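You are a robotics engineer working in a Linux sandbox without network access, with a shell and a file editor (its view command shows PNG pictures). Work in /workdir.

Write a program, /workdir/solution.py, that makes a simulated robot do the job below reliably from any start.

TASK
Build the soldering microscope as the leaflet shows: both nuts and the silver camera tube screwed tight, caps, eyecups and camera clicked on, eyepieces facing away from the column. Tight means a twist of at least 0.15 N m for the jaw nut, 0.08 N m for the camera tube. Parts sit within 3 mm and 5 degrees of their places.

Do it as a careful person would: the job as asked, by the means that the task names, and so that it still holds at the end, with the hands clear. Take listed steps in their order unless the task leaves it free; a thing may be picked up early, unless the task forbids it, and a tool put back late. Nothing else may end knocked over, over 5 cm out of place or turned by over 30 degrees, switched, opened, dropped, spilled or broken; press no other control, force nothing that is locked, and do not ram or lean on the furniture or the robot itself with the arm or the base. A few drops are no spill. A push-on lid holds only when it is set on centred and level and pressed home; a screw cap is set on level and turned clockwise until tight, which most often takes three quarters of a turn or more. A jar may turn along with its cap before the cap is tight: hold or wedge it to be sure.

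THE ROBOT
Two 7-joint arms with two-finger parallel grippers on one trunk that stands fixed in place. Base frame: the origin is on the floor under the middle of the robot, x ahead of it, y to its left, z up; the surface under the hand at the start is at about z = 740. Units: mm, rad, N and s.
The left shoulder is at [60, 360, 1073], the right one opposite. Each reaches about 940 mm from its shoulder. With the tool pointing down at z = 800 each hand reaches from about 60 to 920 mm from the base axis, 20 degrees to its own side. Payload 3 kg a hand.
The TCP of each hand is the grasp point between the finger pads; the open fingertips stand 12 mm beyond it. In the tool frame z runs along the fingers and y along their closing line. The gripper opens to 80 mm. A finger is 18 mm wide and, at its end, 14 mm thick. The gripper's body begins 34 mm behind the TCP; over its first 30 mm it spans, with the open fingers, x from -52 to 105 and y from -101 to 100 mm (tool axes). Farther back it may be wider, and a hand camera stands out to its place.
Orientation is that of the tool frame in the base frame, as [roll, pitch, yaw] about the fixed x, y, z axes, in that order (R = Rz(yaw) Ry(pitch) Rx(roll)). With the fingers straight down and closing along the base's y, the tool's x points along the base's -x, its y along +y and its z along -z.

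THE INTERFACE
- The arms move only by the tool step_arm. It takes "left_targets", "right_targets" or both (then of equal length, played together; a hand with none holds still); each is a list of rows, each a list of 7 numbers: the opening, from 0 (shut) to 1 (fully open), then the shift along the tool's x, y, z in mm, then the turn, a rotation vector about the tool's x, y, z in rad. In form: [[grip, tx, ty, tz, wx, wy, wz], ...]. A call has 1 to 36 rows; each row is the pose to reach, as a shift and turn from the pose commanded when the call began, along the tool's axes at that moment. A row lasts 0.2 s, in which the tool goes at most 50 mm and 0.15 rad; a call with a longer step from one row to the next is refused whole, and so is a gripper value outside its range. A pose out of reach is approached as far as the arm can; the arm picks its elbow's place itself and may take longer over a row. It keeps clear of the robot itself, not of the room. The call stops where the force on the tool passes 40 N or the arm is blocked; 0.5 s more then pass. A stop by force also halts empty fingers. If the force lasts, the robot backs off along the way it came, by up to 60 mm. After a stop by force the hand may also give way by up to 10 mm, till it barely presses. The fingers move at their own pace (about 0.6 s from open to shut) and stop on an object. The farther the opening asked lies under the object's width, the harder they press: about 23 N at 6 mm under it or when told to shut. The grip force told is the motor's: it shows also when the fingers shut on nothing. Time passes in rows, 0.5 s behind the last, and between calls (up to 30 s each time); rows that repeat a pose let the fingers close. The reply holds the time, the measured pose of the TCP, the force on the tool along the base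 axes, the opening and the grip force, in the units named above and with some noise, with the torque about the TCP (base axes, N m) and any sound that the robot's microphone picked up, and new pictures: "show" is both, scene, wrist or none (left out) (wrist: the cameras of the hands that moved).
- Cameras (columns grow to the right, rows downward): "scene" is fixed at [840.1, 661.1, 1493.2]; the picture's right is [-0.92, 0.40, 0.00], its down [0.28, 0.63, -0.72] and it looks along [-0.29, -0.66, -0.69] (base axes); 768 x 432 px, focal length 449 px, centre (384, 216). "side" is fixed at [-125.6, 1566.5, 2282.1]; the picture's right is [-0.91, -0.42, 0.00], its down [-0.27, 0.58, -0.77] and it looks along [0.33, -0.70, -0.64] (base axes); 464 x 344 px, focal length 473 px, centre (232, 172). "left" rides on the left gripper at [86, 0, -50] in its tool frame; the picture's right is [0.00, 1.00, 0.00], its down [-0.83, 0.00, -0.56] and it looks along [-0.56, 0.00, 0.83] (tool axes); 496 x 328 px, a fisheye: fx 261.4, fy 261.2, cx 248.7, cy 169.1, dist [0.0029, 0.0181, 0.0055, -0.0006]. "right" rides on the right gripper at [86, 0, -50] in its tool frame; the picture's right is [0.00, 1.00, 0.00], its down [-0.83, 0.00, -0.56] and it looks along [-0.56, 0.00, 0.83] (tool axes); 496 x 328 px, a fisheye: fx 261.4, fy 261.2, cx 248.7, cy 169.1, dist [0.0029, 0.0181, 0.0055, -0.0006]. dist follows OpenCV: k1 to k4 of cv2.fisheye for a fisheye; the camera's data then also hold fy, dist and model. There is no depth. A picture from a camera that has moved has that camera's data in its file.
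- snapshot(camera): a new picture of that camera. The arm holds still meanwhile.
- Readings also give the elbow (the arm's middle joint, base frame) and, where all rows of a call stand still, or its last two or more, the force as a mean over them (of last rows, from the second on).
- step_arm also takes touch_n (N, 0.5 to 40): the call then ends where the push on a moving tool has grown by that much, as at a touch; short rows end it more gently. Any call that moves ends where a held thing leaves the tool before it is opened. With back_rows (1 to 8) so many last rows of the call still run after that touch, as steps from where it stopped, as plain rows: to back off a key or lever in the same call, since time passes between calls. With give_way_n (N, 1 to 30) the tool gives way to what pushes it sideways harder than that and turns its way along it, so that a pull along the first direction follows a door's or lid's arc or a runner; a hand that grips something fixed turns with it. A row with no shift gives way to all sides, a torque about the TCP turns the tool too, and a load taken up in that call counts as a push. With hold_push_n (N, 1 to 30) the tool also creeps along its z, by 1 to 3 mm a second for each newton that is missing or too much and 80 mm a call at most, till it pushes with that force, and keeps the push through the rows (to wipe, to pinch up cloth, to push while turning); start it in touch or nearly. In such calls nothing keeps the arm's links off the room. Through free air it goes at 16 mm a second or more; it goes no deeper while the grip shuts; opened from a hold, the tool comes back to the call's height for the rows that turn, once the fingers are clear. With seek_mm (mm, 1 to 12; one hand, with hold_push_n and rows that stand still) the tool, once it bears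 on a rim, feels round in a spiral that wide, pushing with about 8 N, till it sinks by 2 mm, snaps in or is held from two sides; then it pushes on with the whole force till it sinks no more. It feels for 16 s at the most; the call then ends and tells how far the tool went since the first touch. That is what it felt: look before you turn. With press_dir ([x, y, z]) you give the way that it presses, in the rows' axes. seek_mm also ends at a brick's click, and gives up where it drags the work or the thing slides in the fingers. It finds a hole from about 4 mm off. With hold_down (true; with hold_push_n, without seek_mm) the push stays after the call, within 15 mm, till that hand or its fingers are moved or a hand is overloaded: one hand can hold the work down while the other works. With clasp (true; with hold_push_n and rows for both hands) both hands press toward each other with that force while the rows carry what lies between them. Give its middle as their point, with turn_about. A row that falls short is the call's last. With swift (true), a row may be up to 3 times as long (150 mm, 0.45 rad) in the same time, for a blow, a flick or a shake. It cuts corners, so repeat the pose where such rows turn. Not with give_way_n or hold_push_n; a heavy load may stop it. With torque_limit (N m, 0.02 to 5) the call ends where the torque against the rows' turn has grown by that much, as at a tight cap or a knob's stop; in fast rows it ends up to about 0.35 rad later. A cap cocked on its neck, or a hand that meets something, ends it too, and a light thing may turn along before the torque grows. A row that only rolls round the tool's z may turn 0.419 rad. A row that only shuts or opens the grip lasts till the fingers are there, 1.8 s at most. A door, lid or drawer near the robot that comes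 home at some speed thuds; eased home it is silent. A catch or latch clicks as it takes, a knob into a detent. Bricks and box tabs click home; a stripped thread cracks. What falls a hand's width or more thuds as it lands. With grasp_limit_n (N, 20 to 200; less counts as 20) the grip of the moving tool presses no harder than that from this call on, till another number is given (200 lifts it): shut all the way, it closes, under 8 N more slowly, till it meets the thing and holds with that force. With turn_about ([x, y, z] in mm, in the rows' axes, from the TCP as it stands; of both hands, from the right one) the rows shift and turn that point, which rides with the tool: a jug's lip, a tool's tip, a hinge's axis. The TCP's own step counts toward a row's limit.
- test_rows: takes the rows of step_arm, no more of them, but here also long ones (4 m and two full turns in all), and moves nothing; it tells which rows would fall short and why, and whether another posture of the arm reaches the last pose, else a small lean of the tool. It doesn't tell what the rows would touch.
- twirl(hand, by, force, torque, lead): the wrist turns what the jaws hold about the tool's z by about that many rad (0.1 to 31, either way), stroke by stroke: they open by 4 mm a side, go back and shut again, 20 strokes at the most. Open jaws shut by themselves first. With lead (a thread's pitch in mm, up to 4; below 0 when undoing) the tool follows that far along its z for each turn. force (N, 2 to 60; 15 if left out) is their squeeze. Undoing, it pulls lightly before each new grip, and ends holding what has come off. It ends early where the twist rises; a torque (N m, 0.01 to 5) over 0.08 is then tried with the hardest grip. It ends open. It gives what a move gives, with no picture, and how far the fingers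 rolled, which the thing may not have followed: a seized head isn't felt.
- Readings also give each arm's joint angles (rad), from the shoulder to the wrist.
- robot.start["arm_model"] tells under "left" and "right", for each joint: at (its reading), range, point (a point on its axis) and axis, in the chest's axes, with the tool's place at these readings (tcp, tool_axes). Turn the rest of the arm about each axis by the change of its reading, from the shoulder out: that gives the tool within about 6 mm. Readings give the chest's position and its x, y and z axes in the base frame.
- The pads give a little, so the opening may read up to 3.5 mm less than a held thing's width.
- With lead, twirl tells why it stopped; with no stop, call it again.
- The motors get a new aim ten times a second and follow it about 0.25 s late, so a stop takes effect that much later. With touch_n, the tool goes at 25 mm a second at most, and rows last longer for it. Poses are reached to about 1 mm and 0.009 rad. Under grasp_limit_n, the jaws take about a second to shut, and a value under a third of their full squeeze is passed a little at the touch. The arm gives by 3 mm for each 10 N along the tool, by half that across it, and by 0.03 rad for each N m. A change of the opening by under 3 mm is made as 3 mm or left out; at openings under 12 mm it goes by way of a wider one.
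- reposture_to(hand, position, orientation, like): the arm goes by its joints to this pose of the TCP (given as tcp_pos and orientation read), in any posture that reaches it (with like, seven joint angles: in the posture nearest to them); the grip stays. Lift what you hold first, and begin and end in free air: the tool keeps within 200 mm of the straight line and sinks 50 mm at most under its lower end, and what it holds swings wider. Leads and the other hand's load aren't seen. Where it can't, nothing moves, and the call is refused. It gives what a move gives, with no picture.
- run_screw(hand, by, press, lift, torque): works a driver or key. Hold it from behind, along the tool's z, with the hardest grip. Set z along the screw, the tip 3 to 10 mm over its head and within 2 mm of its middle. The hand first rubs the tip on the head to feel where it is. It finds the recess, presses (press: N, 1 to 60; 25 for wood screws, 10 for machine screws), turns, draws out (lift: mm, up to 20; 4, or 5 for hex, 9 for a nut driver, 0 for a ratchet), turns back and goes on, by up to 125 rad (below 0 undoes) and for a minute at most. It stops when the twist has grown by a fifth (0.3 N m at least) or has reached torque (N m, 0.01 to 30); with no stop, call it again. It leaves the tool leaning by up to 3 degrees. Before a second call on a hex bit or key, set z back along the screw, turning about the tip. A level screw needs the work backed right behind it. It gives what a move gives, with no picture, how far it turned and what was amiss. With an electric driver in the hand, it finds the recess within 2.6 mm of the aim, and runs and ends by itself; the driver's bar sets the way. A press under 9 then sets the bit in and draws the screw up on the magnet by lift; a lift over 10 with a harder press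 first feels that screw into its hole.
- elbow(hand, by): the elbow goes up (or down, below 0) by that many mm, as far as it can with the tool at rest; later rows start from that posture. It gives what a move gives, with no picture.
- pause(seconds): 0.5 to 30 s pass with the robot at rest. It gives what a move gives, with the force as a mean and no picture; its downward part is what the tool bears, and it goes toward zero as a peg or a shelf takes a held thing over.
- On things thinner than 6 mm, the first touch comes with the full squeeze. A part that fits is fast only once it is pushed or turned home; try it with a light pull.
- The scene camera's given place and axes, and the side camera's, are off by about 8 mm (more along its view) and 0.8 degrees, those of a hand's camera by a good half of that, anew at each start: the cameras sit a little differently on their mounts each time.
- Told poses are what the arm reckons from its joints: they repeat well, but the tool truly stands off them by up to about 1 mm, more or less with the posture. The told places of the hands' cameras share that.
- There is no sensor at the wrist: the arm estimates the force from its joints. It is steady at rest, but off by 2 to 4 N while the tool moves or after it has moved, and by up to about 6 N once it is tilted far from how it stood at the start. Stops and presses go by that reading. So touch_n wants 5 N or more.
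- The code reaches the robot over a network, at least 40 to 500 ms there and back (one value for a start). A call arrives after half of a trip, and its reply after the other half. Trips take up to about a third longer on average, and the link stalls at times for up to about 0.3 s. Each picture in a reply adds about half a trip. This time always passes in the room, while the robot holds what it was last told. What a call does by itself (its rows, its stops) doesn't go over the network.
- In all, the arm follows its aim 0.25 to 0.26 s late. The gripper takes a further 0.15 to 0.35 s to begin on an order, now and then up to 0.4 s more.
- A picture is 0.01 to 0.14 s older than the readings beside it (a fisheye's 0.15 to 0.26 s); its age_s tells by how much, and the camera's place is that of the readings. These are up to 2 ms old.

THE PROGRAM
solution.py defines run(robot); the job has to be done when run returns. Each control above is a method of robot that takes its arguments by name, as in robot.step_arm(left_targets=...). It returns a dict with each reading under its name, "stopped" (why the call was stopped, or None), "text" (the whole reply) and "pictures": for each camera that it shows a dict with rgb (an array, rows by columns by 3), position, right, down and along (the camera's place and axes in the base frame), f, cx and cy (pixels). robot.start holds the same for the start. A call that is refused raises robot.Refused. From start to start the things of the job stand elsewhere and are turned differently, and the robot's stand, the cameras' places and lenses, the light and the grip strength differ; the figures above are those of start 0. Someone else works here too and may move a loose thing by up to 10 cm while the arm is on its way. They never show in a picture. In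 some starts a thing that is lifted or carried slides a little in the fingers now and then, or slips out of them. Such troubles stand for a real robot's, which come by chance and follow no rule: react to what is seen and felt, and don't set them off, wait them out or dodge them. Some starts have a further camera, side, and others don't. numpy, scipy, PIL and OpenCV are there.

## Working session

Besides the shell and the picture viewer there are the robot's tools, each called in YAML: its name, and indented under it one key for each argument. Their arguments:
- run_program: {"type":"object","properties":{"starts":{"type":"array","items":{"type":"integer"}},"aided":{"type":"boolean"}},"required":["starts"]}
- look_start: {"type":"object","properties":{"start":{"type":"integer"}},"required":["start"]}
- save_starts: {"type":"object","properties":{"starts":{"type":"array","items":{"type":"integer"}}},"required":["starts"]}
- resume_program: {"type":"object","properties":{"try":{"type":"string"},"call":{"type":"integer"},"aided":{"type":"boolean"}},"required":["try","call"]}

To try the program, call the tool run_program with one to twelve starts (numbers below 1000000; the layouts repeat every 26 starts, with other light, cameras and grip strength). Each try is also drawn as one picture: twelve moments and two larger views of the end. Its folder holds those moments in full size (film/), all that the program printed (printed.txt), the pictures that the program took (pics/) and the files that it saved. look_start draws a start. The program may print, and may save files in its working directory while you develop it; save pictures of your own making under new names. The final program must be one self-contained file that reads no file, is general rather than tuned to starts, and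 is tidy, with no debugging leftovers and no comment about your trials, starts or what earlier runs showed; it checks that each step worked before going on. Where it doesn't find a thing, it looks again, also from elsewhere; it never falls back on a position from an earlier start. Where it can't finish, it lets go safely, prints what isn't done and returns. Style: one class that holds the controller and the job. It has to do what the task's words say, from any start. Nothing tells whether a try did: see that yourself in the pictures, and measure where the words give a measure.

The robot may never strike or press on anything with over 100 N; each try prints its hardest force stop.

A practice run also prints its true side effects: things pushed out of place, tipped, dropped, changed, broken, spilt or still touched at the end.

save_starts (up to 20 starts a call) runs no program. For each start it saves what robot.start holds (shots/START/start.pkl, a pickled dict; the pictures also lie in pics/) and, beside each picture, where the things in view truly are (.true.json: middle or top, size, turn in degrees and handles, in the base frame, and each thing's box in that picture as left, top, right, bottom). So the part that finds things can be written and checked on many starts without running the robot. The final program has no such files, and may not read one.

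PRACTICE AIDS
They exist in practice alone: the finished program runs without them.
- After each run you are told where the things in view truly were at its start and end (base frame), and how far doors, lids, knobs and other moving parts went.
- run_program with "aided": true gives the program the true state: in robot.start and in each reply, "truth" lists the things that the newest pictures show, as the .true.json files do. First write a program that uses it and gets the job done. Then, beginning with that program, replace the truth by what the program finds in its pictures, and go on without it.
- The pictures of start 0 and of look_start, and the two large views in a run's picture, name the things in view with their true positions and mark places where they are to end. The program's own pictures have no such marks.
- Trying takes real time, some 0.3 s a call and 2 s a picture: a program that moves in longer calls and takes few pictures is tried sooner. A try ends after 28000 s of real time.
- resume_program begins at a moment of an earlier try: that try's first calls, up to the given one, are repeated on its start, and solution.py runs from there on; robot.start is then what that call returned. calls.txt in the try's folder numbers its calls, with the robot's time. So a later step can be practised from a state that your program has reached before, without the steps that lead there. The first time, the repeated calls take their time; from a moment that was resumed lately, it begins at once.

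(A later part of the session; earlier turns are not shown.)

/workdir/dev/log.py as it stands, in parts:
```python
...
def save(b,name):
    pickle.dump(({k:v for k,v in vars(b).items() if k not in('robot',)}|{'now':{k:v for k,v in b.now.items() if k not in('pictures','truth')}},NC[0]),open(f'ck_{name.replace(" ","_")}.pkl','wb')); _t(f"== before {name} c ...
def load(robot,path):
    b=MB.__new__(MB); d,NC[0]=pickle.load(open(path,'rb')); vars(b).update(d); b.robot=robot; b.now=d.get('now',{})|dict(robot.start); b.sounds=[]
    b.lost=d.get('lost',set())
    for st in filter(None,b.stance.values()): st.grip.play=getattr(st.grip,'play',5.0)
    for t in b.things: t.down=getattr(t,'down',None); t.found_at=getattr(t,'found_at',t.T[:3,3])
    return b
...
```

run_program:
  starts: [207,208,209,210,211,212,213,214,215,216,217,218]

```text
start 207: the program ran to its end; ended at 1937 s after 882 calls; force stops 0; side effects: none; picture: runs/057_start207/film.png
truly, at the start (base frame, mm): microscope base middle [560.0, -3.0, 775.0], turned -84.0 degrees; board holder middle [457.0, 264.0, 758.0], turned -91.0 degrees; phone circuit board middle [343.0, 186.0, 754.0], turned -122.0 degrees; holder jaw middle [334.0, 274.0, 745.0], turned 150.0 degrees; holder jaw middle [442.0, 390.0, 745.0], turned 128.0 degrees; square column middle [681.0, 164.0, 845.0], turned -84.0 degrees; height sleeve middle [688.0, 310.0, 775.0], turned 64.0 degrees; focus arm middle [567.0, 421.0, 769.0], turned -162.0 degrees; ring light middle [504.0, -391.0, 758.0], turned -5.0 degrees; objective lens middle [652.0, -290.0, 754.0], turned -177.0 degrees; microscope head middle [493.0, -188.0, 806.0], turned -95.0 degrees; eyepiece middle [394.0, -61.0, 763.0], turned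 10.0 degrees; eyepiece middle [574.0, -357.0, 763.0], turned -145.0 degrees; jaw nut middle [372.0, 390.0, 747.0], turned -176.0 degrees; jaw nut middle [375.0, 72.0, 747.0], turned -101.0 degrees; column cap middle [519.0, 137.0, 748.0], turned 79.0 degrees
truly, at the end (base frame, mm): microscope base middle [560.0, -3.0, 775.0], turned -84.0 degrees; board holder middle [535.0, -6.0, 778.0], turned 96.0 degrees; phone circuit board middle [535.0, -6.0, 780.0], turned -85.0 degrees; holder jaw middle [539.0, -48.0, 785.0], turned -85.0 degrees; holder jaw middle [531.0, 37.0, 785.0], turned 96.0 degrees; square column middle [644.0, 6.0, 860.0], turned -174.0 degrees; height sleeve middle [644.0, 6.0, 845.0], turned 175.0 degrees; focus arm middle [581.0, -1.0, 908.0], turned -84.0 degrees; ring light middle [535.0, -5.0, 886.0], turned -107.0 degrees; objective lens middle [535.0, -5.0, 901.0], turned -152.0 degrees; microscope head middle [523.0, -6.0, 956.0], turned -85.0 degrees; eyepiece middle [480.0, 21.0, 1012.0], turned -100.0 degrees; eyepiece middle [485.0, -40.0, 1012.0], turned -82.0 degrees; jaw nut middle [531.0, 41.0, 797.0], turned 112.0 degrees; jaw nut middle [540.0, -53.0, 797.0], turned -19.0 degrees; column cap middle [643.0, 6.0, 956.0], turned -174.0 degrees

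start 208: the program ran to its end; ended at 1989 s after 869 calls; force stops 0; side effects: none; picture: runs/057_start208/film.png
truly, at the start (base frame, mm): microscope base middle [581.0, -29.0, 775.0], turned -87.0 degrees; board holder middle [540.0, 263.0, 758.0], turned 55.0 degrees; phone circuit board middle [411.0, 151.0, 754.0], turned -99.0 degrees; holder jaw middle [541.0, 398.0, 745.0], turned 149.0 degrees; holder jaw middle [562.0, 145.0, 745.0], turned -2.0 degrees; square column middle [672.0, 153.0, 845.0], turned -84.0 degrees; height sleeve middle [376.0, -44.0, 775.0], turned -113.0 degrees; focus arm middle [817.0, 225.0, 769.0], turned 118.0 degrees; ring light middle [663.0, -347.0, 758.0], turned -34.0 degrees; objective lens middle [523.0, -427.0, 754.0], turned -87.0 degrees; microscope head middle [659.0, -211.0, 806.0], turned -75.0 degrees; eyepiece middle [780.0, 29.0, 763.0], turned -21.0 degrees; eyepiece middle [407.0, -263.0, 763.0], turned -179.0 degrees; jaw nut middle [565.0, -313.0, 747.0], turned 55.0 degrees; jaw nut middle [456.0, -268.0, 747.0], turned -110.0 degrees; column cap middle [493.0, 129.0, 748.0], turned 97.0 degrees
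truly, at the end (base frame, mm): microscope base middle [581.0, -29.0, 775.0], turned -87.0 degrees; board holder middle [556.0, -31.0, 778.0], turned 92.0 degrees; phone circuit board middle [556.0, -30.0, 780.0], turned -87.0 degrees; holder jaw middle [558.0, -73.0, 785.0], turned -88.0 degrees; holder jaw middle [554.0, 13.0, 785.0], turned 92.0 degrees; square column middle [665.0, -25.0, 860.0], turned -87.0 degrees; height sleeve middle [666.0, -25.0, 845.0], turned -170.0 degrees; focus arm middle [602.0, -27.0, 908.0], turned -87.0 degrees; ring light middle [556.0, -30.0, 886.0], turned 119.0 degrees; objective lens middle [556.0, -29.0, 901.0], turned -25.0 degrees; microscope head middle [545.0, -30.0, 956.0], turned -87.0 degrees; eyepiece middle [502.0, -1.0, 1012.0], turned -91.0 degrees; eyepiece middle [505.0, -62.0, 1012.0], turned 147.0 degrees; jaw nut middle [554.0, 16.0, 797.0], turned 37.0 degrees; jaw nut middle [558.0, -77.0, 797.0], turned 51.0 degrees; column cap middle [664.0, -24.0, 956.0], turned -177.0 degrees

start 209: the program ran to its end; ended at 2023 s after 956 calls; force stops 0; side effects: none; picture: runs/057_start209/film.png
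truly, at the start (base frame, mm): microscope base middle [629.0, 16.0, 775.0], turned -95.0 degrees; board holder middle [501.0, 372.0, 758.0], turned 93.0 degrees; phone circuit board middle [432.0, 167.0, 754.0], turned -71.0 degrees; holder jaw middle [357.0, 193.0, 745.0], turned -81.0 degrees; holder jaw middle [431.0, 348.0, 745.0], turned -166.0 degrees; square column middle [670.0, 190.0, 845.0], turned -120.0 degrees; height sleeve middle [409.0, 70.0, 775.0], turned 124.0 degrees; focus arm middle [690.0, 344.0, 769.0], turned 164.0 degrees; ring light middle [709.0, -304.0, 758.0], turned -169.0 degrees; objective lens middle [580.0, -311.0, 754.0], turned -43.0 degrees; microscope head middle [617.0, -159.0, 806.0], turned -101.0 degrees; eyepiece middle [750.0, -370.0, 763.0], turned -3.0 degrees; eyepiece middle [397.0, -346.0, 763.0], turned 25.0 degrees; jaw nut middle [489.0, -131.0, 747.0], turned 101.0 degrees; jaw nut middle [555.0, 202.0, 747.0], turned 98.0 degrees; column cap middle [418.0, -177.0, 748.0], turned 43.0 degrees
truly, at the end (base frame, mm): microscope base middle [629.0, 16.0, 775.0], turned -95.0 degrees; board holder middle [604.0, 19.0, 778.0], turned 84.0 degrees; phone circuit board middle [604.0, 19.0, 780.0], turned -96.0 degrees; holder jaw middle [608.0, 62.0, 785.0], turned 83.0 degrees; holder jaw middle [600.0, -24.0, 785.0], turned -96.0 degrees; square column middle [713.0, 8.0, 860.0], turned -96.0 degrees; height sleeve middle [713.0, 8.0, 845.0], turned -61.0 degrees; focus arm middle [650.0, 14.0, 908.0], turned -96.0 degrees; ring light middle [604.0, 19.0, 886.0], turned -129.0 degrees; objective lens middle [604.0, 19.0, 901.0], turned 27.0 degrees; microscope head middle [593.0, 20.0, 956.0], turned -96.0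 degrees; eyepiece middle [555.0, 55.0, 1012.0], turned 92.0 degrees; eyepiece middle [549.0, -6.0, 1012.0], turned -11.0 degrees; jaw nut middle [609.0, 66.0, 797.0], turned 80.0 degrees; jaw nut middle [599.0, -28.0, 797.0], turned 93.0 degrees; column cap middle [711.0, 8.0, 956.0], turned 84.0 degrees

start 210: the program ran to its end; ended at 2228 s after 906 calls; force stops 0; side effects: none; picture: runs/057_start210/film.png
truly, at the start (base frame, mm): microscope base middle [566.0, 10.0, 775.0], turned -87.0 degrees; board holder middle [505.0, 290.0, 758.0], turned -90.0 degrees; phone circuit board middle [415.0, 191.0, 754.0], turned -102.0 degrees; holder jaw middle [426.0, 371.0, 745.0], turned 153.0 degrees; holder jaw middle [401.0, 72.0, 745.0], turned -42.0 degrees; square column middle [714.0, 185.0, 845.0], turned -108.0 degrees; height sleeve middle [624.0, 172.0, 775.0], turned -66.0 degrees; focus arm middle [635.0, 294.0, 769.0], turned -79.0 degrees; ring light middle [414.0, -467.0, 758.0], turned -29.0 degrees; objective lens middle [490.0, -212.0, 754.0], turned -29.0 degrees; microscope head middle [679.0, -202.0, 806.0], turned -67.0 degrees; eyepiece middle [411.0, -373.0, 763.0], turned 16.0 degrees; eyepiece middle [707.0, -337.0, 763.0], turned 21.0 degrees; jaw nut middle [544.0, 160.0, 747.0], turned 36.0 degrees; jaw nut middle [389.0, -145.0, 747.0], turned -179.0 degrees; column cap middle [729.0, -3.0, 748.0], turned 14.0 degrees
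truly, at the end (base frame, mm): microscope base middle [566.0, 11.0, 775.0], turned -87.0 degrees; board holder middle [541.0, 10.0, 778.0], turned -87.0 degrees; phone circuit board middle [540.0, 10.0, 780.0], turned -87.0 degrees; holder jaw middle [538.0, 53.0, 785.0], turned 93.0 degrees; holder jaw middle [542.0, -33.0, 785.0], turned -87.0 degrees; square column middle [650.0, 15.0, 860.0], turned -177.0 degrees; height sleeve middle [651.0, 14.0, 845.0], turned -45.0 degrees; focus arm middle [587.0, 11.0, 908.0], turned -87.0 degrees; ring light middle [540.0, 9.0, 886.0], turned 48.0 degrees; objective lens middle [541.0, 9.0, 901.0], turned 33.0 degrees; microscope head middle [529.0, 8.0, 956.0], turned -88.0 degrees; eyepiece middle [489.0, -24.0, 1012.0], turned -142.0 degrees; eyepiece middle [487.0, 37.0, 1012.0], turned 85.0 degrees; jaw nut middle [539.0, 57.0, 797.0], turned -111.0 degrees; jaw nut middle [543.0, -37.0, 797.0], turned 106.0 degrees; column cap middle [649.0, 14.0, 956.0], turned -177.0 degrees

start 211: the program ran to its end; ended at 2541 s after 1160 calls; force stops 0; side effects: none; picture: runs/057_start211/film.png
truly, at the start (base frame, mm): microscope base middle [641.0, -67.0, 775.0], turned -87.0 degrees; board holder middle [518.0, 223.0, 758.0], turned 173.0 degrees; phone circuit board middle [510.0, 99.0, 754.0], turned -99.0 degrees; holder jaw middle [548.0, 348.0, 745.0], turned 169.0 degrees; holder jaw middle [491.0, 389.0, 745.0], turned -162.0 degrees; square column middle [765.0, 84.0, 845.0], turned -109.0 degrees; height sleeve middle [601.0, 86.0, 775.0], turned 135.0 degrees; focus arm middle [710.0, 274.0, 769.0], turned 90.0 degrees; ring light middle [762.0, -419.0, 758.0], turned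 115.0 degrees; objective lens middle [596.0, -394.0, 754.0], turned 175.0 degrees; microscope head middle [698.0, -227.0, 806.0], turned -90.0 degrees; eyepiece middle [517.0, -210.0, 763.0], turned 98.0 degrees; eyepiece middle [679.0, -315.0, 763.0], turned 25.0 degrees; jaw nut middle [466.0, -42.0, 747.0], turned -81.0 degrees; jaw nut middle [417.0, -9.0, 747.0], turned 15.0 degrees; column cap middle [433.0, 61.0, 748.0], turned -100.0 degrees
truly, at the end (base frame, mm): microscope base middle [641.0, -67.0, 775.0], turned -88.0 degrees; board holder middle [616.0, -68.0, 778.0], turned 92.0 degrees; phone circuit board middle [616.0, -67.0, 780.0], turned -88.0 degrees; holder jaw middle [615.0, -24.0, 785.0], turned 92.0 degrees; holder jaw middle [618.0, -110.0, 785.0], turned -88.0 degrees; square column middle [725.0, -63.0, 860.0], turned -88.0 degrees; height sleeve middle [726.0, -63.0, 845.0], turned 153.0 degrees; focus arm middle [662.0, -65.0, 908.0], turned -88.0 degrees; ring light middle [616.0, -67.0, 886.0], turned 159.0 degrees; objective lens middle [616.0, -66.0, 901.0], turned -146.0 degrees; microscope head middle [605.0, -66.0, 956.0], turned -88.0 degrees; eyepiece middle [565.0, -98.0, 1012.0], turned 111.0 degrees; eyepiece middle [563.0, -36.0, 1012.0], turned 166.0 degrees; jaw nut middle [618.0, -114.0, 797.0], turned -166.0 degrees; jaw nut middle [615.0, -21.0, 797.0], turned 49.0 degrees; column cap middle [724.0, -62.0, 956.0], turned -177.0 degrees

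start 212: the program ran to its end; ended at 1043 s after 328 calls; force stops 0; side effects: none; picture: runs/057_start212/film.png
truly, at the start (base frame, mm): microscope base middle [727.0, 10.0, 775.0], turned -89.0 degrees; board holder middle [626.0, 411.0, 758.0], turned -106.0 degrees; phone circuit board middle [604.0, 175.0, 754.0], turned -121.0 degrees; holder jaw middle [903.0, 303.0, 745.0], turned -151.0 degrees; holder jaw middle [542.0, 261.0, 745.0], turned 78.0 degrees; square column middle [883.0, 158.0, 845.0], turned -115.0 degrees; height sleeve middle [777.0, 189.0, 775.0], turned -50.0 degrees; focus arm middle [754.0, 332.0, 769.0], turned 159.0 degrees; ring light middle [825.0, -347.0, 758.0], turned -90.0 degrees; objective lens middle [744.0, -313.0, 754.0], turned -90.0 degrees; microscope head middle [822.0, -165.0, 806.0], turned -63.0 degrees; eyepiece middle [569.0, -44.0, 763.0], turned 106.0 degrees; eyepiece middle [526.0, -291.0, 763.0], turned -53.0 degrees; jaw nut middle [721.0, -183.0, 747.0], turned 159.0 degrees; jaw nut middle [587.0, -109.0, 747.0], turned -94.0 degrees; column cap middle [511.0, 133.0, 748.0], turned -42.0 degrees
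truly, at the end (base frame, mm): microscope base middle [727.0, 10.0, 775.0], turned -89.0 degrees; board holder middle [702.0, 10.0, 778.0], turned -89.0 degrees; phone circuit board middle [702.0, 10.0, 780.0], turned 91.0 degrees; holder jaw middle [959.0, 353.0, 745.0], turned -168.0 degrees; holder jaw middle [703.0, -34.0, 785.0], turned -89.0 degrees; square column middle [883.0, 158.0, 845.0], turned -115.0 degrees; height sleeve middle [777.0, 189.0, 775.0], turned -50.0 degrees; focus arm middle [754.0, 332.0, 769.0], turned 159.0 degrees; ring light middle [825.0, -347.0, 758.0], turned -90.0 degrees; objective lens middle [744.0, -313.0, 754.0], turned -90.0 degrees; microscope head middle [822.0, -165.0, 806.0], turned -63.0 degrees; eyepiece middle [569.0, -44.0, 763.0], turned 106.0 degrees; eyepiece middle [526.0, -291.0, 763.0], turned -53.0 degrees; jaw nut middle [721.0, -183.0, 747.0], turned 159.0 degrees; jaw nut middle [587.0, -109.0, 747.0], turned -94.0 degrees; column cap middle [511.0, 133.0, 748.0], turned -42.0 degrees
Stopped, as the jaw is not found. Not done: second jaw, first nut, second nut, column, sleeve, arm, cap, ring, lens, head, tube, camera, first eyepiece, second eyepiece, first cup, second cup.

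start 213: the program ran to its end; ended at 2152 s after 899 calls; force stops 0; side effects: none; picture: runs/057_start213/film.png
truly, at the start (base frame, mm): microscope base middle [550.0, -35.0, 775.0], turned -89.0 degrees; board holder middle [495.0, 279.0, 758.0], turned -90.0 degrees; phone circuit board middle [431.0, 130.0, 754.0], turned -82.0 degrees; holder jaw middle [421.0, 337.0, 745.0], turned -112.0 degrees; holder jaw middle [651.0, 249.0, 745.0], turned -6.0 degrees; square column middle [600.0, 109.0, 845.0], turned -85.0 degrees; height sleeve middle [511.0, 104.0, 775.0], turned 126.0 degrees; focus arm middle [783.0, 282.0, 769.0], turned -179.0 degrees; ring light middle [421.0, -463.0, 758.0], turned 88.0 degrees; objective lens middle [386.0, -258.0, 754.0], turned -8.0 degrees; microscope head middle [672.0, -209.0, 806.0], turned -82.0 degrees; eyepiece middle [737.0, 24.0, 763.0], turned -64.0 degrees; eyepiece middle [651.0, -301.0, 763.0], turned -12.0 degrees; jaw nut middle [354.0, 57.0, 747.0], turned -7.0 degrees; jaw nut middle [358.0, 144.0, 747.0], turned -13.0 degrees; column cap middle [794.0, 29.0, 748.0], turned 126.0 degrees
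truly, at the end (base frame, mm): microscope base middle [550.0, -36.0, 775.0], turned -89.0 degrees; board holder middle [525.0, -36.0, 778.0], turned -89.0 degrees; phone circuit board middle [525.0, -36.0, 780.0], turned 90.0 degrees; holder jaw middle [525.0, -79.0, 785.0], turned -89.0 degrees; holder jaw middle [524.0, 6.0, 785.0], turned 91.0 degrees; height sleeve middle [634.0, -33.0, 845.0], turned -159.0 degrees; focus arm middle [571.0, -35.0, 908.0], turned -89.0 degrees; ring light middle [524.0, -36.0, 886.0], turned -135.0 degrees; objective lens middle [525.0, -36.0, 901.0], turned 9.0 degrees; microscope head middle [513.0, -37.0, 956.0], turned -90.0 degrees; eyepiece middle [472.0, -6.0, 1012.0], turned -105.0 degrees; eyepiece middle [472.0, -68.0, 1012.0], turned 66.0 degrees; jaw nut middle [525.0, -83.0, 797.0], turned 71.0 degrees; jaw nut middle [524.0, 11.0, 797.0], turned -163.0 degrees; column cap middle [633.0, -34.0, 956.0], turned 2.0 degrees; rubber eyecup middle [457.0, -68.0, 1032.0], turned -87.0 degrees

start 214: the program ran to its end; ended at 1959 s after 889 calls; force stops 0; side effects: none; picture: runs/057_start214/film.png
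truly, at the start (base frame, mm): microscope base middle [648.0, -57.0, 775.0], turned -88.0 degrees; board holder middle [602.0, 237.0, 758.0], turned -93.0 degrees; phone circuit board middle [528.0, 88.0, 754.0], turned -98.0 degrees; holder jaw middle [730.0, 288.0, 745.0], turned -104.0 degrees; holder jaw middle [516.0, 208.0, 745.0], turned 133.0 degrees; square column middle [838.0, 120.0, 845.0], turned -60.0 degrees; height sleeve middle [734.0, 193.0, 775.0], turned 142.0 degrees; focus arm middle [873.0, 263.0, 769.0], turned 121.0 degrees; ring light middle [826.0, -403.0, 758.0], turned -93.0 degrees; objective lens middle [733.0, -373.0, 754.0], turned -21.0 degrees; microscope head middle [744.0, -225.0, 806.0], turned -90.0 degrees; eyepiece middle [846.0, 25.0, 763.0], turned -9.0 degrees; eyepiece middle [521.0, -454.0, 763.0], turned 55.0 degrees; jaw nut middle [461.0, 132.0, 747.0], turned -58.0 degrees; jaw nut middle [851.0, -60.0, 747.0], turned -106.0 degrees; column cap middle [487.0, 288.0, 748.0], turned -72.0 degrees
truly, at the end (base frame, mm): microscope base middle [648.0, -58.0, 775.0], turned -88.0 degrees; board holder middle [623.0, -58.0, 778.0], turned 92.0 degrees; phone circuit board middle [624.0, -59.0, 780.0], turned -88.0 degrees; holder jaw middle [623.0, -15.0, 785.0], turned 92.0 degrees; holder jaw middle [625.0, -101.0, 785.0], turned -89.0 degrees; square column middle [732.0, -54.0, 860.0], turned 2.0 degrees; height sleeve middle [734.0, -54.0, 845.0], turned 111.0 degrees; focus arm middle [669.0, -56.0, 908.0], turned -88.0 degrees; ring light middle [623.0, -58.0, 886.0], turned 29.0 degrees; objective lens middle [624.0, -57.0, 901.0], turned -2.0 degrees; microscope head middle [612.0, -57.0, 956.0], turned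 -90.0 degrees; eyepiece middle [571.0, -27.0, 1012.0], turned 154.0 degrees; eyepiece middle [572.0, -89.0, 1012.0], turned 74.0 degrees; jaw nut middle [625.0, -105.0, 797.0], turned 2.0 degrees; jaw nut middle [622.0, -12.0, 797.0], turned 76.0 degrees; column cap middle [731.0, -54.0, 956.0], turned -88.0 degrees

start 215: the program ran to its end; ended at 1904 s after 913 calls; force stops 0; side effects: none; picture: runs/057_start215/film.png
truly, at the start (base frame, mm): microscope base middle [663.0, 62.0, 775.0], turned -93.0 degrees; board holder middle [638.0, 356.0, 758.0], turned 130.0 degrees; phone circuit board middle [595.0, 210.0, 754.0], turned -108.0 degrees; holder jaw middle [532.0, 361.0, 745.0], turned 80.0 degrees; holder jaw middle [634.0, 495.0, 745.0], turned -125.0 degrees; square column middle [754.0, 214.0, 845.0], turned -86.0 degrees; height sleeve middle [565.0, -96.0, 775.0], turned 1.0 degrees; focus arm middle [766.0, 405.0, 769.0], turned 175.0 degrees; ring light middle [780.0, -332.0, 758.0], turned -76.0 degrees; objective lens middle [685.0, -286.0, 754.0], turned 75.0 degrees; microscope head middle [785.0, -110.0, 806.0], turned -108.0 degrees; eyepiece middle [652.0, -130.0, 763.0], turned -99.0 degrees; eyepiece middle [533.0, -185.0, 763.0], turned -179.0 degrees; jaw nut middle [482.0, 283.0, 747.0], turned 35.0 degrees; jaw nut middle [685.0, 214.0, 747.0], turned -167.0 degrees; column cap middle [464.0, 340.0, 748.0], turned -111.0 degrees
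truly, at the end (base frame, mm): microscope base middle [664.0, 62.0, 775.0], turned -93.0 degrees; board holder middle [639.0, 63.0, 778.0], turned 87.0 degrees; phone circuit board middle [638.0, 64.0, 780.0], turned 87.0 degrees; holder jaw middle [636.0, 20.0, 785.0], turned -93.0 degrees; holder jaw middle [641.0, 106.0, 785.0], turned 87.0 degrees; square column middle [748.0, 58.0, 860.0], turned -93.0 degrees; height sleeve middle [749.0, 59.0, 845.0], turned 43.0 degrees; focus arm middle [685.0, 62.0, 908.0], turned -93.0 degrees; ring light middle [638.0, 64.0, 886.0], turned -48.0 degrees; objective lens middle [638.0, 65.0, 901.0], turned 101.0 degrees; microscope head middle [626.0, 66.0, 956.0], turned -91.0 degrees; eyepiece middle [586.0, 98.0, 1012.0], turned -30.0 degrees; eyepiece middle [585.0, 37.0, 1012.0], turned -134.0 degrees; jaw nut middle [636.0, 16.0, 797.0], turned -79.0 degrees; jaw nut middle [641.0, 110.0, 797.0], turned -147.0 degrees; column cap middle [746.0, 59.0, 956.0], turned -2.0 degrees

start 216: the program ran to its end; ended at 2209 s after 1082 calls; force stops 0; side effects: none; picture: runs/057_start216/film.png
truly, at the start (base frame, mm): microscope base middle [607.0, 55.0, 775.0], turned -96.0 degrees; board holder middle [554.0, 506.0, 758.0], turned -172.0 degrees; phone circuit board middle [437.0, 228.0, 754.0], turned -86.0 degrees; holder jaw middle [601.0, 261.0, 745.0], turned 167.0 degrees; holder jaw middle [453.0, 349.0, 745.0], turned 136.0 degrees; square column middle [687.0, 209.0, 845.0], turned -82.0 degrees; height sleeve middle [790.0, 190.0, 775.0], turned 131.0 degrees; focus arm middle [750.0, 327.0, 769.0], turned 79.0 degrees; ring light middle [562.0, -178.0, 758.0], turned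 -157.0 degrees; objective lens middle [597.0, -328.0, 754.0], turned -154.0 degrees; microscope head middle [666.0, -108.0, 806.0], turned -89.0 degrees; eyepiece middle [747.0, -220.0, 763.0], turned 174.0 degrees; eyepiece middle [807.0, 129.0, 763.0], turned 175.0 degrees; jaw nut middle [566.0, 365.0, 747.0], turned 50.0 degrees; jaw nut middle [497.0, -75.0, 747.0], turned -130.0 degrees; column cap middle [410.0, 117.0, 748.0], turned 161.0 degrees
truly, at the end (base frame, mm): microscope base middle [607.0, 55.0, 775.0], turned -96.0 degrees; board holder middle [582.0, 58.0, 778.0], turned 84.0 degrees; phone circuit board middle [582.0, 58.0, 780.0], turned -96.0 degrees; holder jaw middle [587.0, 101.0, 785.0], turned 83.0 degrees; holder jaw middle [577.0, 16.0, 785.0], turned -95.0 degrees; square column middle [691.0, 47.0, 860.0], turned -96.0 degrees; height sleeve middle [692.0, 47.0, 845.0], turned 125.0 degrees; focus arm middle [628.0, 54.0, 908.0], turned -96.0 degrees; ring light middle [582.0, 59.0, 886.0], turned 108.0 degrees; objective lens middle [582.0, 59.0, 901.0], turned -129.0 degrees; microscope head middle [571.0, 61.0, 956.0], turned -97.0 degrees; eyepiece middle [527.0, 35.0, 1012.0], turned -116.0 degrees; eyepiece middle [534.0, 96.0, 1012.0], turned -126.0 degrees; jaw nut middle [577.0, 12.0, 797.0], turned -72.0 degrees; jaw nut middle [587.0, 105.0, 797.0], turned -116.0 degrees; column cap middle [689.0, 47.0, 956.0], turned 84.0 degrees

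start 217: the program ran to its end; ended at 2094 s after 1002 calls; force stops 0; side effects: none; picture: runs/057_start217/film.png
truly, at the start (base frame, mm): microscope base middle [649.0, 65.0, 775.0], turned -90.0 degrees; board holder middle [670.0, 348.0, 758.0], turned 85.0 degrees; phone circuit board middle [590.0, 211.0, 754.0], turned -109.0 degrees; holder jaw middle [506.0, 266.0, 745.0], turned -49.0 degrees; holder jaw middle [472.0, 119.0, 745.0], turned 2.0 degrees; square column middle [867.0, 146.0, 845.0], turned -61.0 degrees; height sleeve middle [736.0, 219.0, 775.0], turned -114.0 degrees; focus arm middle [840.0, 341.0, 769.0], turned 94.0 degrees; ring light middle [548.0, -196.0, 758.0], turned 83.0 degrees; objective lens middle [752.0, -364.0, 754.0], turned -44.0 degrees; microscope head middle [744.0, -125.0, 806.0], turned -90.0 degrees; eyepiece middle [747.0, -217.0, 763.0], turned 179.0 degrees; eyepiece middle [473.0, -137.0, 763.0], turned 55.0 degrees; jaw nut middle [636.0, -145.0, 747.0], turned -101.0 degrees; jaw nut middle [850.0, 16.0, 747.0], turned -178.0 degrees; column cap middle [587.0, 344.0, 748.0], turned -174.0 degrees
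truly, at the end (base frame, mm): microscope base middle [649.0, 65.0, 775.0], turned -90.0 degrees; board holder middle [624.0, 64.0, 778.0], turned 89.0 degrees; phone circuit board middle [624.0, 64.0, 780.0], turned 89.0 degrees; holder jaw middle [625.0, 107.0, 785.0], turned 89.0 degrees; holder jaw middle [624.0, 21.0, 785.0], turned -91.0 degrees; square column middle [733.0, 64.0, 860.0], turned 180.0 degrees; height sleeve middle [733.0, 63.0, 845.0], turned 140.0 degrees; focus arm middle [670.0, 64.0, 908.0], turned -90.0 degrees; ring light middle [623.0, 65.0, 886.0], turned 143.0 degrees; objective lens middle [623.0, 65.0, 901.0], turned -14.0 degrees; microscope head middle [611.0, 66.0, 956.0], turned -92.0 degrees; eyepiece middle [571.0, 98.0, 1012.0], turned -91.0 degrees; eyepiece middle [569.0, 37.0, 1012.0], turned 121.0 degrees; jaw nut middle [623.0, 17.0, 797.0], turned -151.0 degrees; jaw nut middle [624.0, 111.0, 797.0], turned 27.0 degrees; column cap middle [732.0, 64.0, 956.0], turned 180.0 degrees

start 218: the program ran to its end; ended at 891 s after 289 calls; force stops 0; side effects: none; picture: runs/057_start218/film.png
truly, at the start (base frame, mm): microscope base middle [697.0, -65.0, 775.0], turned -94.0 degrees; board holder middle [627.0, 145.0, 758.0], turned -77.0 degrees; phone circuit board middle [498.0, 117.0, 754.0], turned -92.0 degrees; holder jaw middle [520.0, 192.0, 745.0], turned -115.0 degrees; holder jaw middle [546.0, 333.0, 745.0], turned 69.0 degrees; square column middle [779.0, 111.0, 845.0], turned -108.0 degrees; height sleeve middle [852.0, 288.0, 775.0], turned 130.0 degrees; focus arm middle [730.0, 260.0, 769.0], turned -179.0 degrees; ring light middle [832.0, -348.0, 758.0], turned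 -170.0 degrees; objective lens middle [486.0, -355.0, 754.0], turned -99.0 degrees; microscope head middle [689.0, -275.0, 806.0], turned -106.0 degrees; eyepiece middle [527.0, -84.0, 763.0], turned -30.0 degrees; eyepiece middle [703.0, -383.0, 763.0], turned 160.0 degrees; jaw nut middle [462.0, -45.0, 747.0], turned -97.0 degrees; jaw nut middle [519.0, 48.0, 747.0], turned 33.0 degrees; column cap middle [852.0, 196.0, 748.0], turned -126.0 degrees
truly, at the end (base frame, mm): microscope base middle [697.0, -65.0, 775.0], turned -94.0 degrees; board holder middle [672.0, -63.0, 778.0], turned 86.0 degrees; phone circuit board middle [672.0, -64.0, 780.0], turned -93.0 degrees; holder jaw middle [670.0, -106.0, 785.0], turned -94.0 degrees; holder jaw middle [546.0, 333.0, 745.0], turned 69.0 degrees; square column middle [779.0, 111.0, 845.0], turned -108.0 degrees; height sleeve middle [852.0, 288.0, 775.0], turned 130.0 degrees; focus arm middle [730.0, 260.0, 769.0], turned -179.0 degrees; ring light middle [832.0, -348.0, 758.0], turned -170.0 degrees; objective lens middle [486.0, -355.0, 754.0], turned -99.0 degrees; microscope head middle [689.0, -275.0, 806.0], turned -106.0 degrees; eyepiece middle [527.0, -84.0, 763.0], turned -30.0 degrees; eyepiece middle [703.0, -383.0, 763.0], turned 160.0 degrees; jaw nut middle [462.0, -45.0, 747.0], turned -97.0 degrees; jaw nut middle [519.0, 48.0, 747.0], turned 33.0 degrees; column cap middle [852.0, 196.0, 748.0], turned -126.0 degrees
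Stopped, as the fingers have missed the jaw. Not done: first jaw, second jaw, first nut, second nut, column, sleeve, arm, cap, ring, lens, head, tube, camera, first eyepiece, second eyepiece, first cup, second cup.
```

```bash
cd /workdir; ls runs/057_start218 runs/057_start218/film; ls runs/057_start218/pics | grep png | tail -75 | tr '\n' ' '; sed -n 120,289p runs/057_start218/calls.txt | awk '{printf "%s:%s ", $1, substr($4,1,5)}'; echo; python - <<'E'
import json,glob,os
for f in sorted(glob.glob('/workdir/runs/057_start218/pics/*.json')):
    n=int(os.path.basename(f).split('_')[0])
    if n>120 and 'true' not in f:
        d=json.load(open(f)); 
        p=d.get('position'); print(os.path.basename(f)[:-5],[round(x) for x in p],end='; ')
E
```

```text
runs/057_start218:
calls.txt
film
film.png
pics
printed.txt
solution.py

runs/057_start218/film:
00_0s.png
01_25s.png
02_42s.png
03_93s.png
04_146s.png
05_187s.png
06_236s.png
07_279s.png
08_399s.png
09_555s.png
10_721s.png
11_891s.png
084_left.png 088_left.png 089_left.png 090_left.png 093_left.png 101_left.png 102_left.png 103_left.png 110_right.png 112_right.png 117_right.png 119_right.png 120_right.png 122_right.png 125_right.png 133_right.png 134_right.png 135_right.png 140_left.png 141_left.png 146_left.png 148_left.png 150_left.png 151_left.png 160_right.png 162_right.png 164_right.png 166_right.png 170_left.png 172_left.png 174_left.png 176_left.png 179_left.png 182_left.png 185_left.png 187_left.png 191_left.png 194_left.png 197_left.png 203_right.png 205_right.png 207_right.png 209_right.png 213_left.png 215_left.png 217_left.png 219_left.png 221_left.png 223_left.png 225_left.png 227_left.png 231_right.png 233_right.png 235_right.png 237_right.png 239_right.png 241_right.png 243_right.png 245_right.png 248_right.png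 253_right.png 259_right.png 260_right.png 268_right.png 274_right.png 275_right.png 283_right.png 289_right.png 290_right.png 298_right.png 304_right.png 305_right.png 313_right.png 319_right.png 320_right.png 120:step_ 121:step_ 122:repos 123:step_ 124:step_ 125:step_ 126:step_ 127:pause 128:pause 129:step_ 130:repos 131:repos 132:repos 133:step_ 134:repos 135:step_ 136:repos 137:step_ 138:repos 139:step_ 140:repos 141:repos 142:step_ 143:repos 144:step_ 145:repos 146:step_ 147:repos 148:step_ 149:repos 150:step_ 151:repos 152:repos 153:step_ 154:repos 155:repos 156:step_ 157:repos 158:step_ 159:repos 160:repos 161:step_ 162:repos 163:repos 164:step_ 165:repos 166:repos 167:step_ 168:repos 169:repos 170:repos 171:repos 172:step_ 173:repos 174:step_ 175:repos 176:step_ 177:repos 178:step_ 179:repos 180:repos 181:step_ 182:repos 183:step_ 184:repos 185:step_ 186:repos 187:step_ 188:repos 189:step_ 190:repos 191:step_ 192:repos 193:step_ 194:repos 195:step_ 196:repos 197:repos 198:step_ 199:repos 200:step_ 201:repos 202:step_ 203:repos 204:step_ 205:repos 206:step_ 207:repos 208:step_ 209:repos 210:step_ 211:repos 212:step_ 213:repos 214:step_ 215:repos 216:repos 217:repos 218:repos 219:step_ 220:repos 221:repos 222:repos 223:repos 224:step_ 225:step_ 226:step_ 227:step_ 228:pause 229:step_ 230:step_ 231:step_ 232:repos 233:step_ 234:repos 235:repos 236:repos 237:repos 238:step_ 239:step_ 240:step_ 241:step_ 242:pause 243:step_ 244:step_ 245:step_ 246:repos 247:step_ 248:repos 249:repos 250:repos 251:repos 252:step_ 253:step_ 254:step_ 255:step_ 256:pause 257:step_ 258:step_ 259:step_ 260:repos 261:step_ 262:repos 263:repos 264:repos 265:repos 266:step_ 267:step_ 268:step_ 269:step_ 270:pause 271:step_ 272:step_ 273:step_ 274:repos 275:step_ 276:repos 277:repos 278:repos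 279:repos 280:step_ 281:step_ 282:step_ 283:step_ 284:pause 285:step_ 286:step_ 287:step_ 288:repos 289:repos 
122_right [644, -147, 890]; 125_right [664, -148, 851]; 133_right [665, -149, 890]; 134_right [649, -88, 890]; 135_right [689, -90, 890]; 140_left [554, 266, 875]; 141_left [554, 266, 831]; 146_left [554, 267, 874]; 148_left [674, -24, 911]; 150_left [650, -83, 911]; 151_left [657, 37, 911]; 160_right [598, -50, 911]; 162_right [642, -120, 932]; 164_right [534, -164, 913]; 166_right [659, -201, 911]; 170_left [506, 284, 919]; 172_left [489, 199, 941]; 174_left [396, 235, 896]; 176_left [445, 123, 919]; 179_left [647, 120, 918]; 182_left [615, 39, 941]; 185_left [528, 89, 896]; 187_left [559, -29, 918]; 191_left [750, 195, 1050]; 194_left [601, 100, 942]; 197_left [675, -33, 919]; 203_right [577, -10, 911]; 205_right [626, -76, 932]; 207_right [539, -119, 890]; 209_right [649, -156, 911]; 213_left [322, 338, 1133]; 215_left [299, 125, 1133]; 217_left [494, 87, 1133]; 219_left [502, 207, 1133]; 221_left [621, 108, 1133]; 223_left [616, 357, 1186]; 225_left [641, 285, 1134]; 227_left [468, 279, 1134]; 231_right [306, -338, 1125]; 233_right [352, -93, 1125]; 235_right [488, -88, 1124]; 237_right [488, -214, 1125]; 239_right [638, -61, 1125]; 241_right [649, -331, 1125]; 243_right [672, -296, 1124]; 245_right [448, -306, 1125]; 248_right [779, -338, 912]; 253_right [792, -398, 889]; 259_right [814, -413, 865]; 260_right [809, -413, 822]; 268_right [779, -398, 890]; 274_right [813, -412, 857]; 275_right [810, -413, 812]; 283_right [778, -398, 889]; 289_right [812, -412, 860]; 290_right [810, -412, 813]; 298_right [779, -398, 890]; 304_right [818, -390, 870]; 305_right [817, -392, 825]; 313_right [794, -381, 889]; 319_right [818, -389, 869]; 320_right [818, -393, 824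]; 
```

View /workdir/runs/057_start218/film.png

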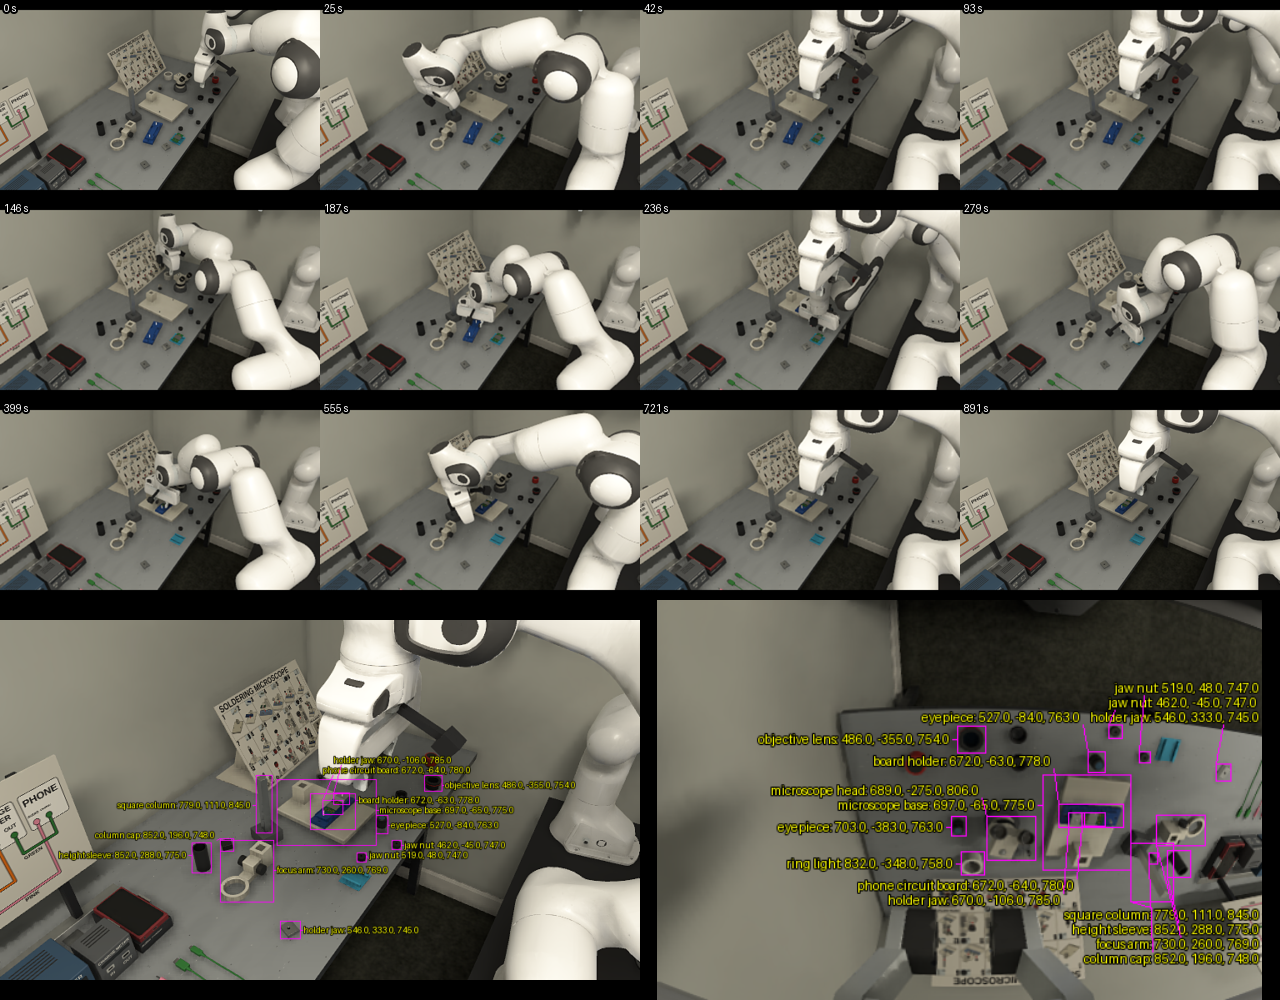

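```bash
cd /workdir && python - <<'E'
from PIL import Image, ImageDraw
import glob,os
d='runs/057_start218/pics/'
want=(146,148,150,151,160,162,253,259,260)
fs=[f for f in sorted(glob.glob(d+'*.png')) if int(os.path.basename(f).split('_')[0]) in want]
W=Image.new('RGB',(496*3,328*3))
for k,f in enumerate(fs):
    im=Image.open(f).convert('RGB'); ImageDraw.Draw(im).text((3,3),os.path.basename(f),fill='yellow'); W.paste(im,(496*(k%3),328*(k//3)))
W.save('m218.png')
E
sed -n 105,130p runs/057_start218/calls.txt | tr '\n' ';'
```

```text
105 260.4 s step_arm;106 261.9 s step_arm;107 263.2 s step_arm;108 264.1 s step_arm;109 265.4 s step_arm;110 267.1 s step_arm;111 268.5 s step_arm;112 270.3 s step_arm;113 275.9 s reposture_to;114 278.7 s reposture_to;115 280.4 s step_arm;116 281.9 s step_arm;117 283.8 s step_arm;118 285.2 s step_arm;119 286.5 s step_arm;120 287.5 s step_arm;121 288.8 s step_arm;122 292.2 s reposture_to;123 293.4 s step_arm;124 295.6 s step_arm;125 297.4 s step_arm;126 298.6 s step_arm;127 300.2 s pause;128 301.8 s pause;129 303.2 s step_arm;130 306.3 s reposture_to;
```

View /workdir/m218.png

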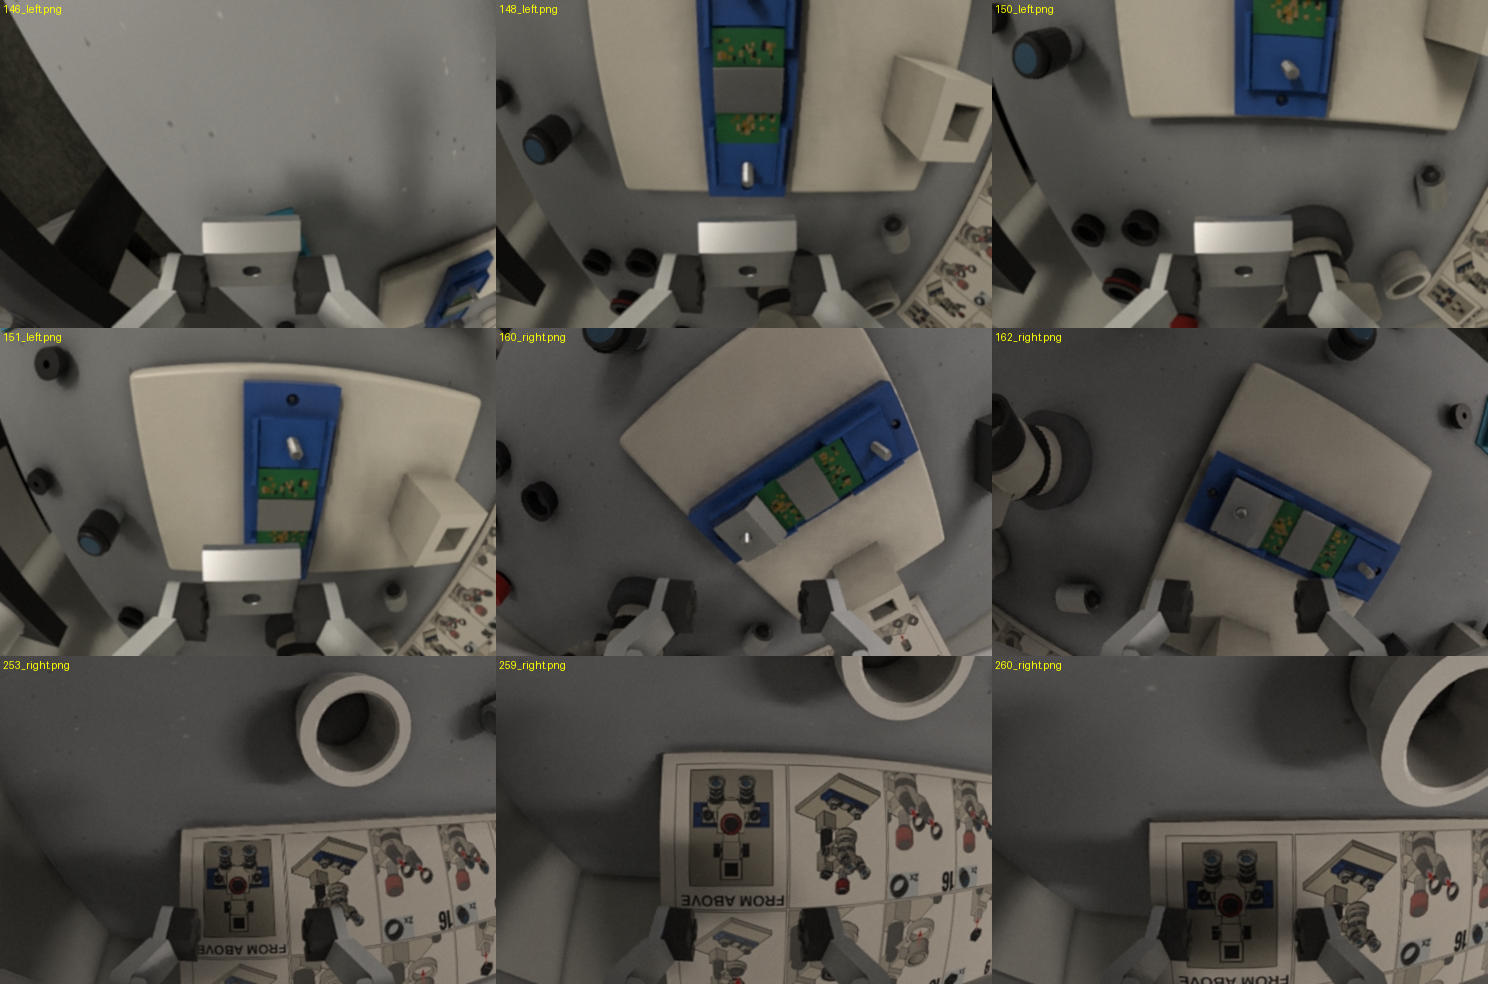

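```bash
cd /workdir && python - <<'E'
import json,glob,os,numpy as np
from PIL import Image, ImageDraw
d='/workdir/runs/057_start212/pics/'
P=np.array([959,353,745.]); L=[]
for f in sorted(glob.glob(d+'*.json')):
    n=int(os.path.basename(f).split('_')[0])
    if n>140 and 'true' not in f:
        j=json.load(open(f)); p=np.array(j['position']); v=P-p
        ang=np.degrees(np.arccos(v@j['along']/np.linalg.norm(v)))
        if ang<45: L.append((f,np.linalg.norm(v),ang))
print([(os.path.basename(f)[:3],round(a),round(b)) for f,a,b in L])
W=Image.new('RGB',(496*3,328*2))
for k,(f,_,_) in enumerate(L[:6]):
    im=Image.open(f[:-5]+'.png').convert('RGB'); ImageDraw.Draw(im).text((3,3),os.path.basename(f),fill='yellow'); W.paste(im,(496*(k%3),328*(k//3)))
W.save('m212.png')
E
sed -n 1,200p dev/c7_search.py | grep -n "def credit" -A22; grep -n "HINT, \|^CLEAR\|^FAINT\|^HINT" dev/c*.py; grep -n "^STEPS" -B14 -A22 dev/c8_plan.py
```

```text
[('155', 550, 38), ('188', 195, 4), ('189', 180, 14), ('200', 244, 16), ('206', 174, 16), ('207', 131, 21), ('211', 275, 15), ('217', 262, 1), ('221', 434, 21), ('225', 373, 26), ('228', 569, 29), ('230', 422, 45), ('235', 297, 39), ('237', 316, 37), ('241', 421, 24), ('249', 485, 41), ('258', 663, 39), ('267', 658, 42), ('276', 626, 42), ('279', 604, 43), ('285', 612, 43), ('300', 564, 44), ('303', 371, 40), ('305', 507, 25), ('310', 491, 25), ('320', 513, 42), ('328', 572, 39), ('337', 371, 29), ('339', 352, 35), ('341', 722, 42), ('349', 556, 24), ('351', 515, 14), ('353', 500, 36), ('355', 678, 42)]
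dev/c7_search.py:7:HINT, FAINT, CLEAR = 0.17, 0.25, 0.38
```

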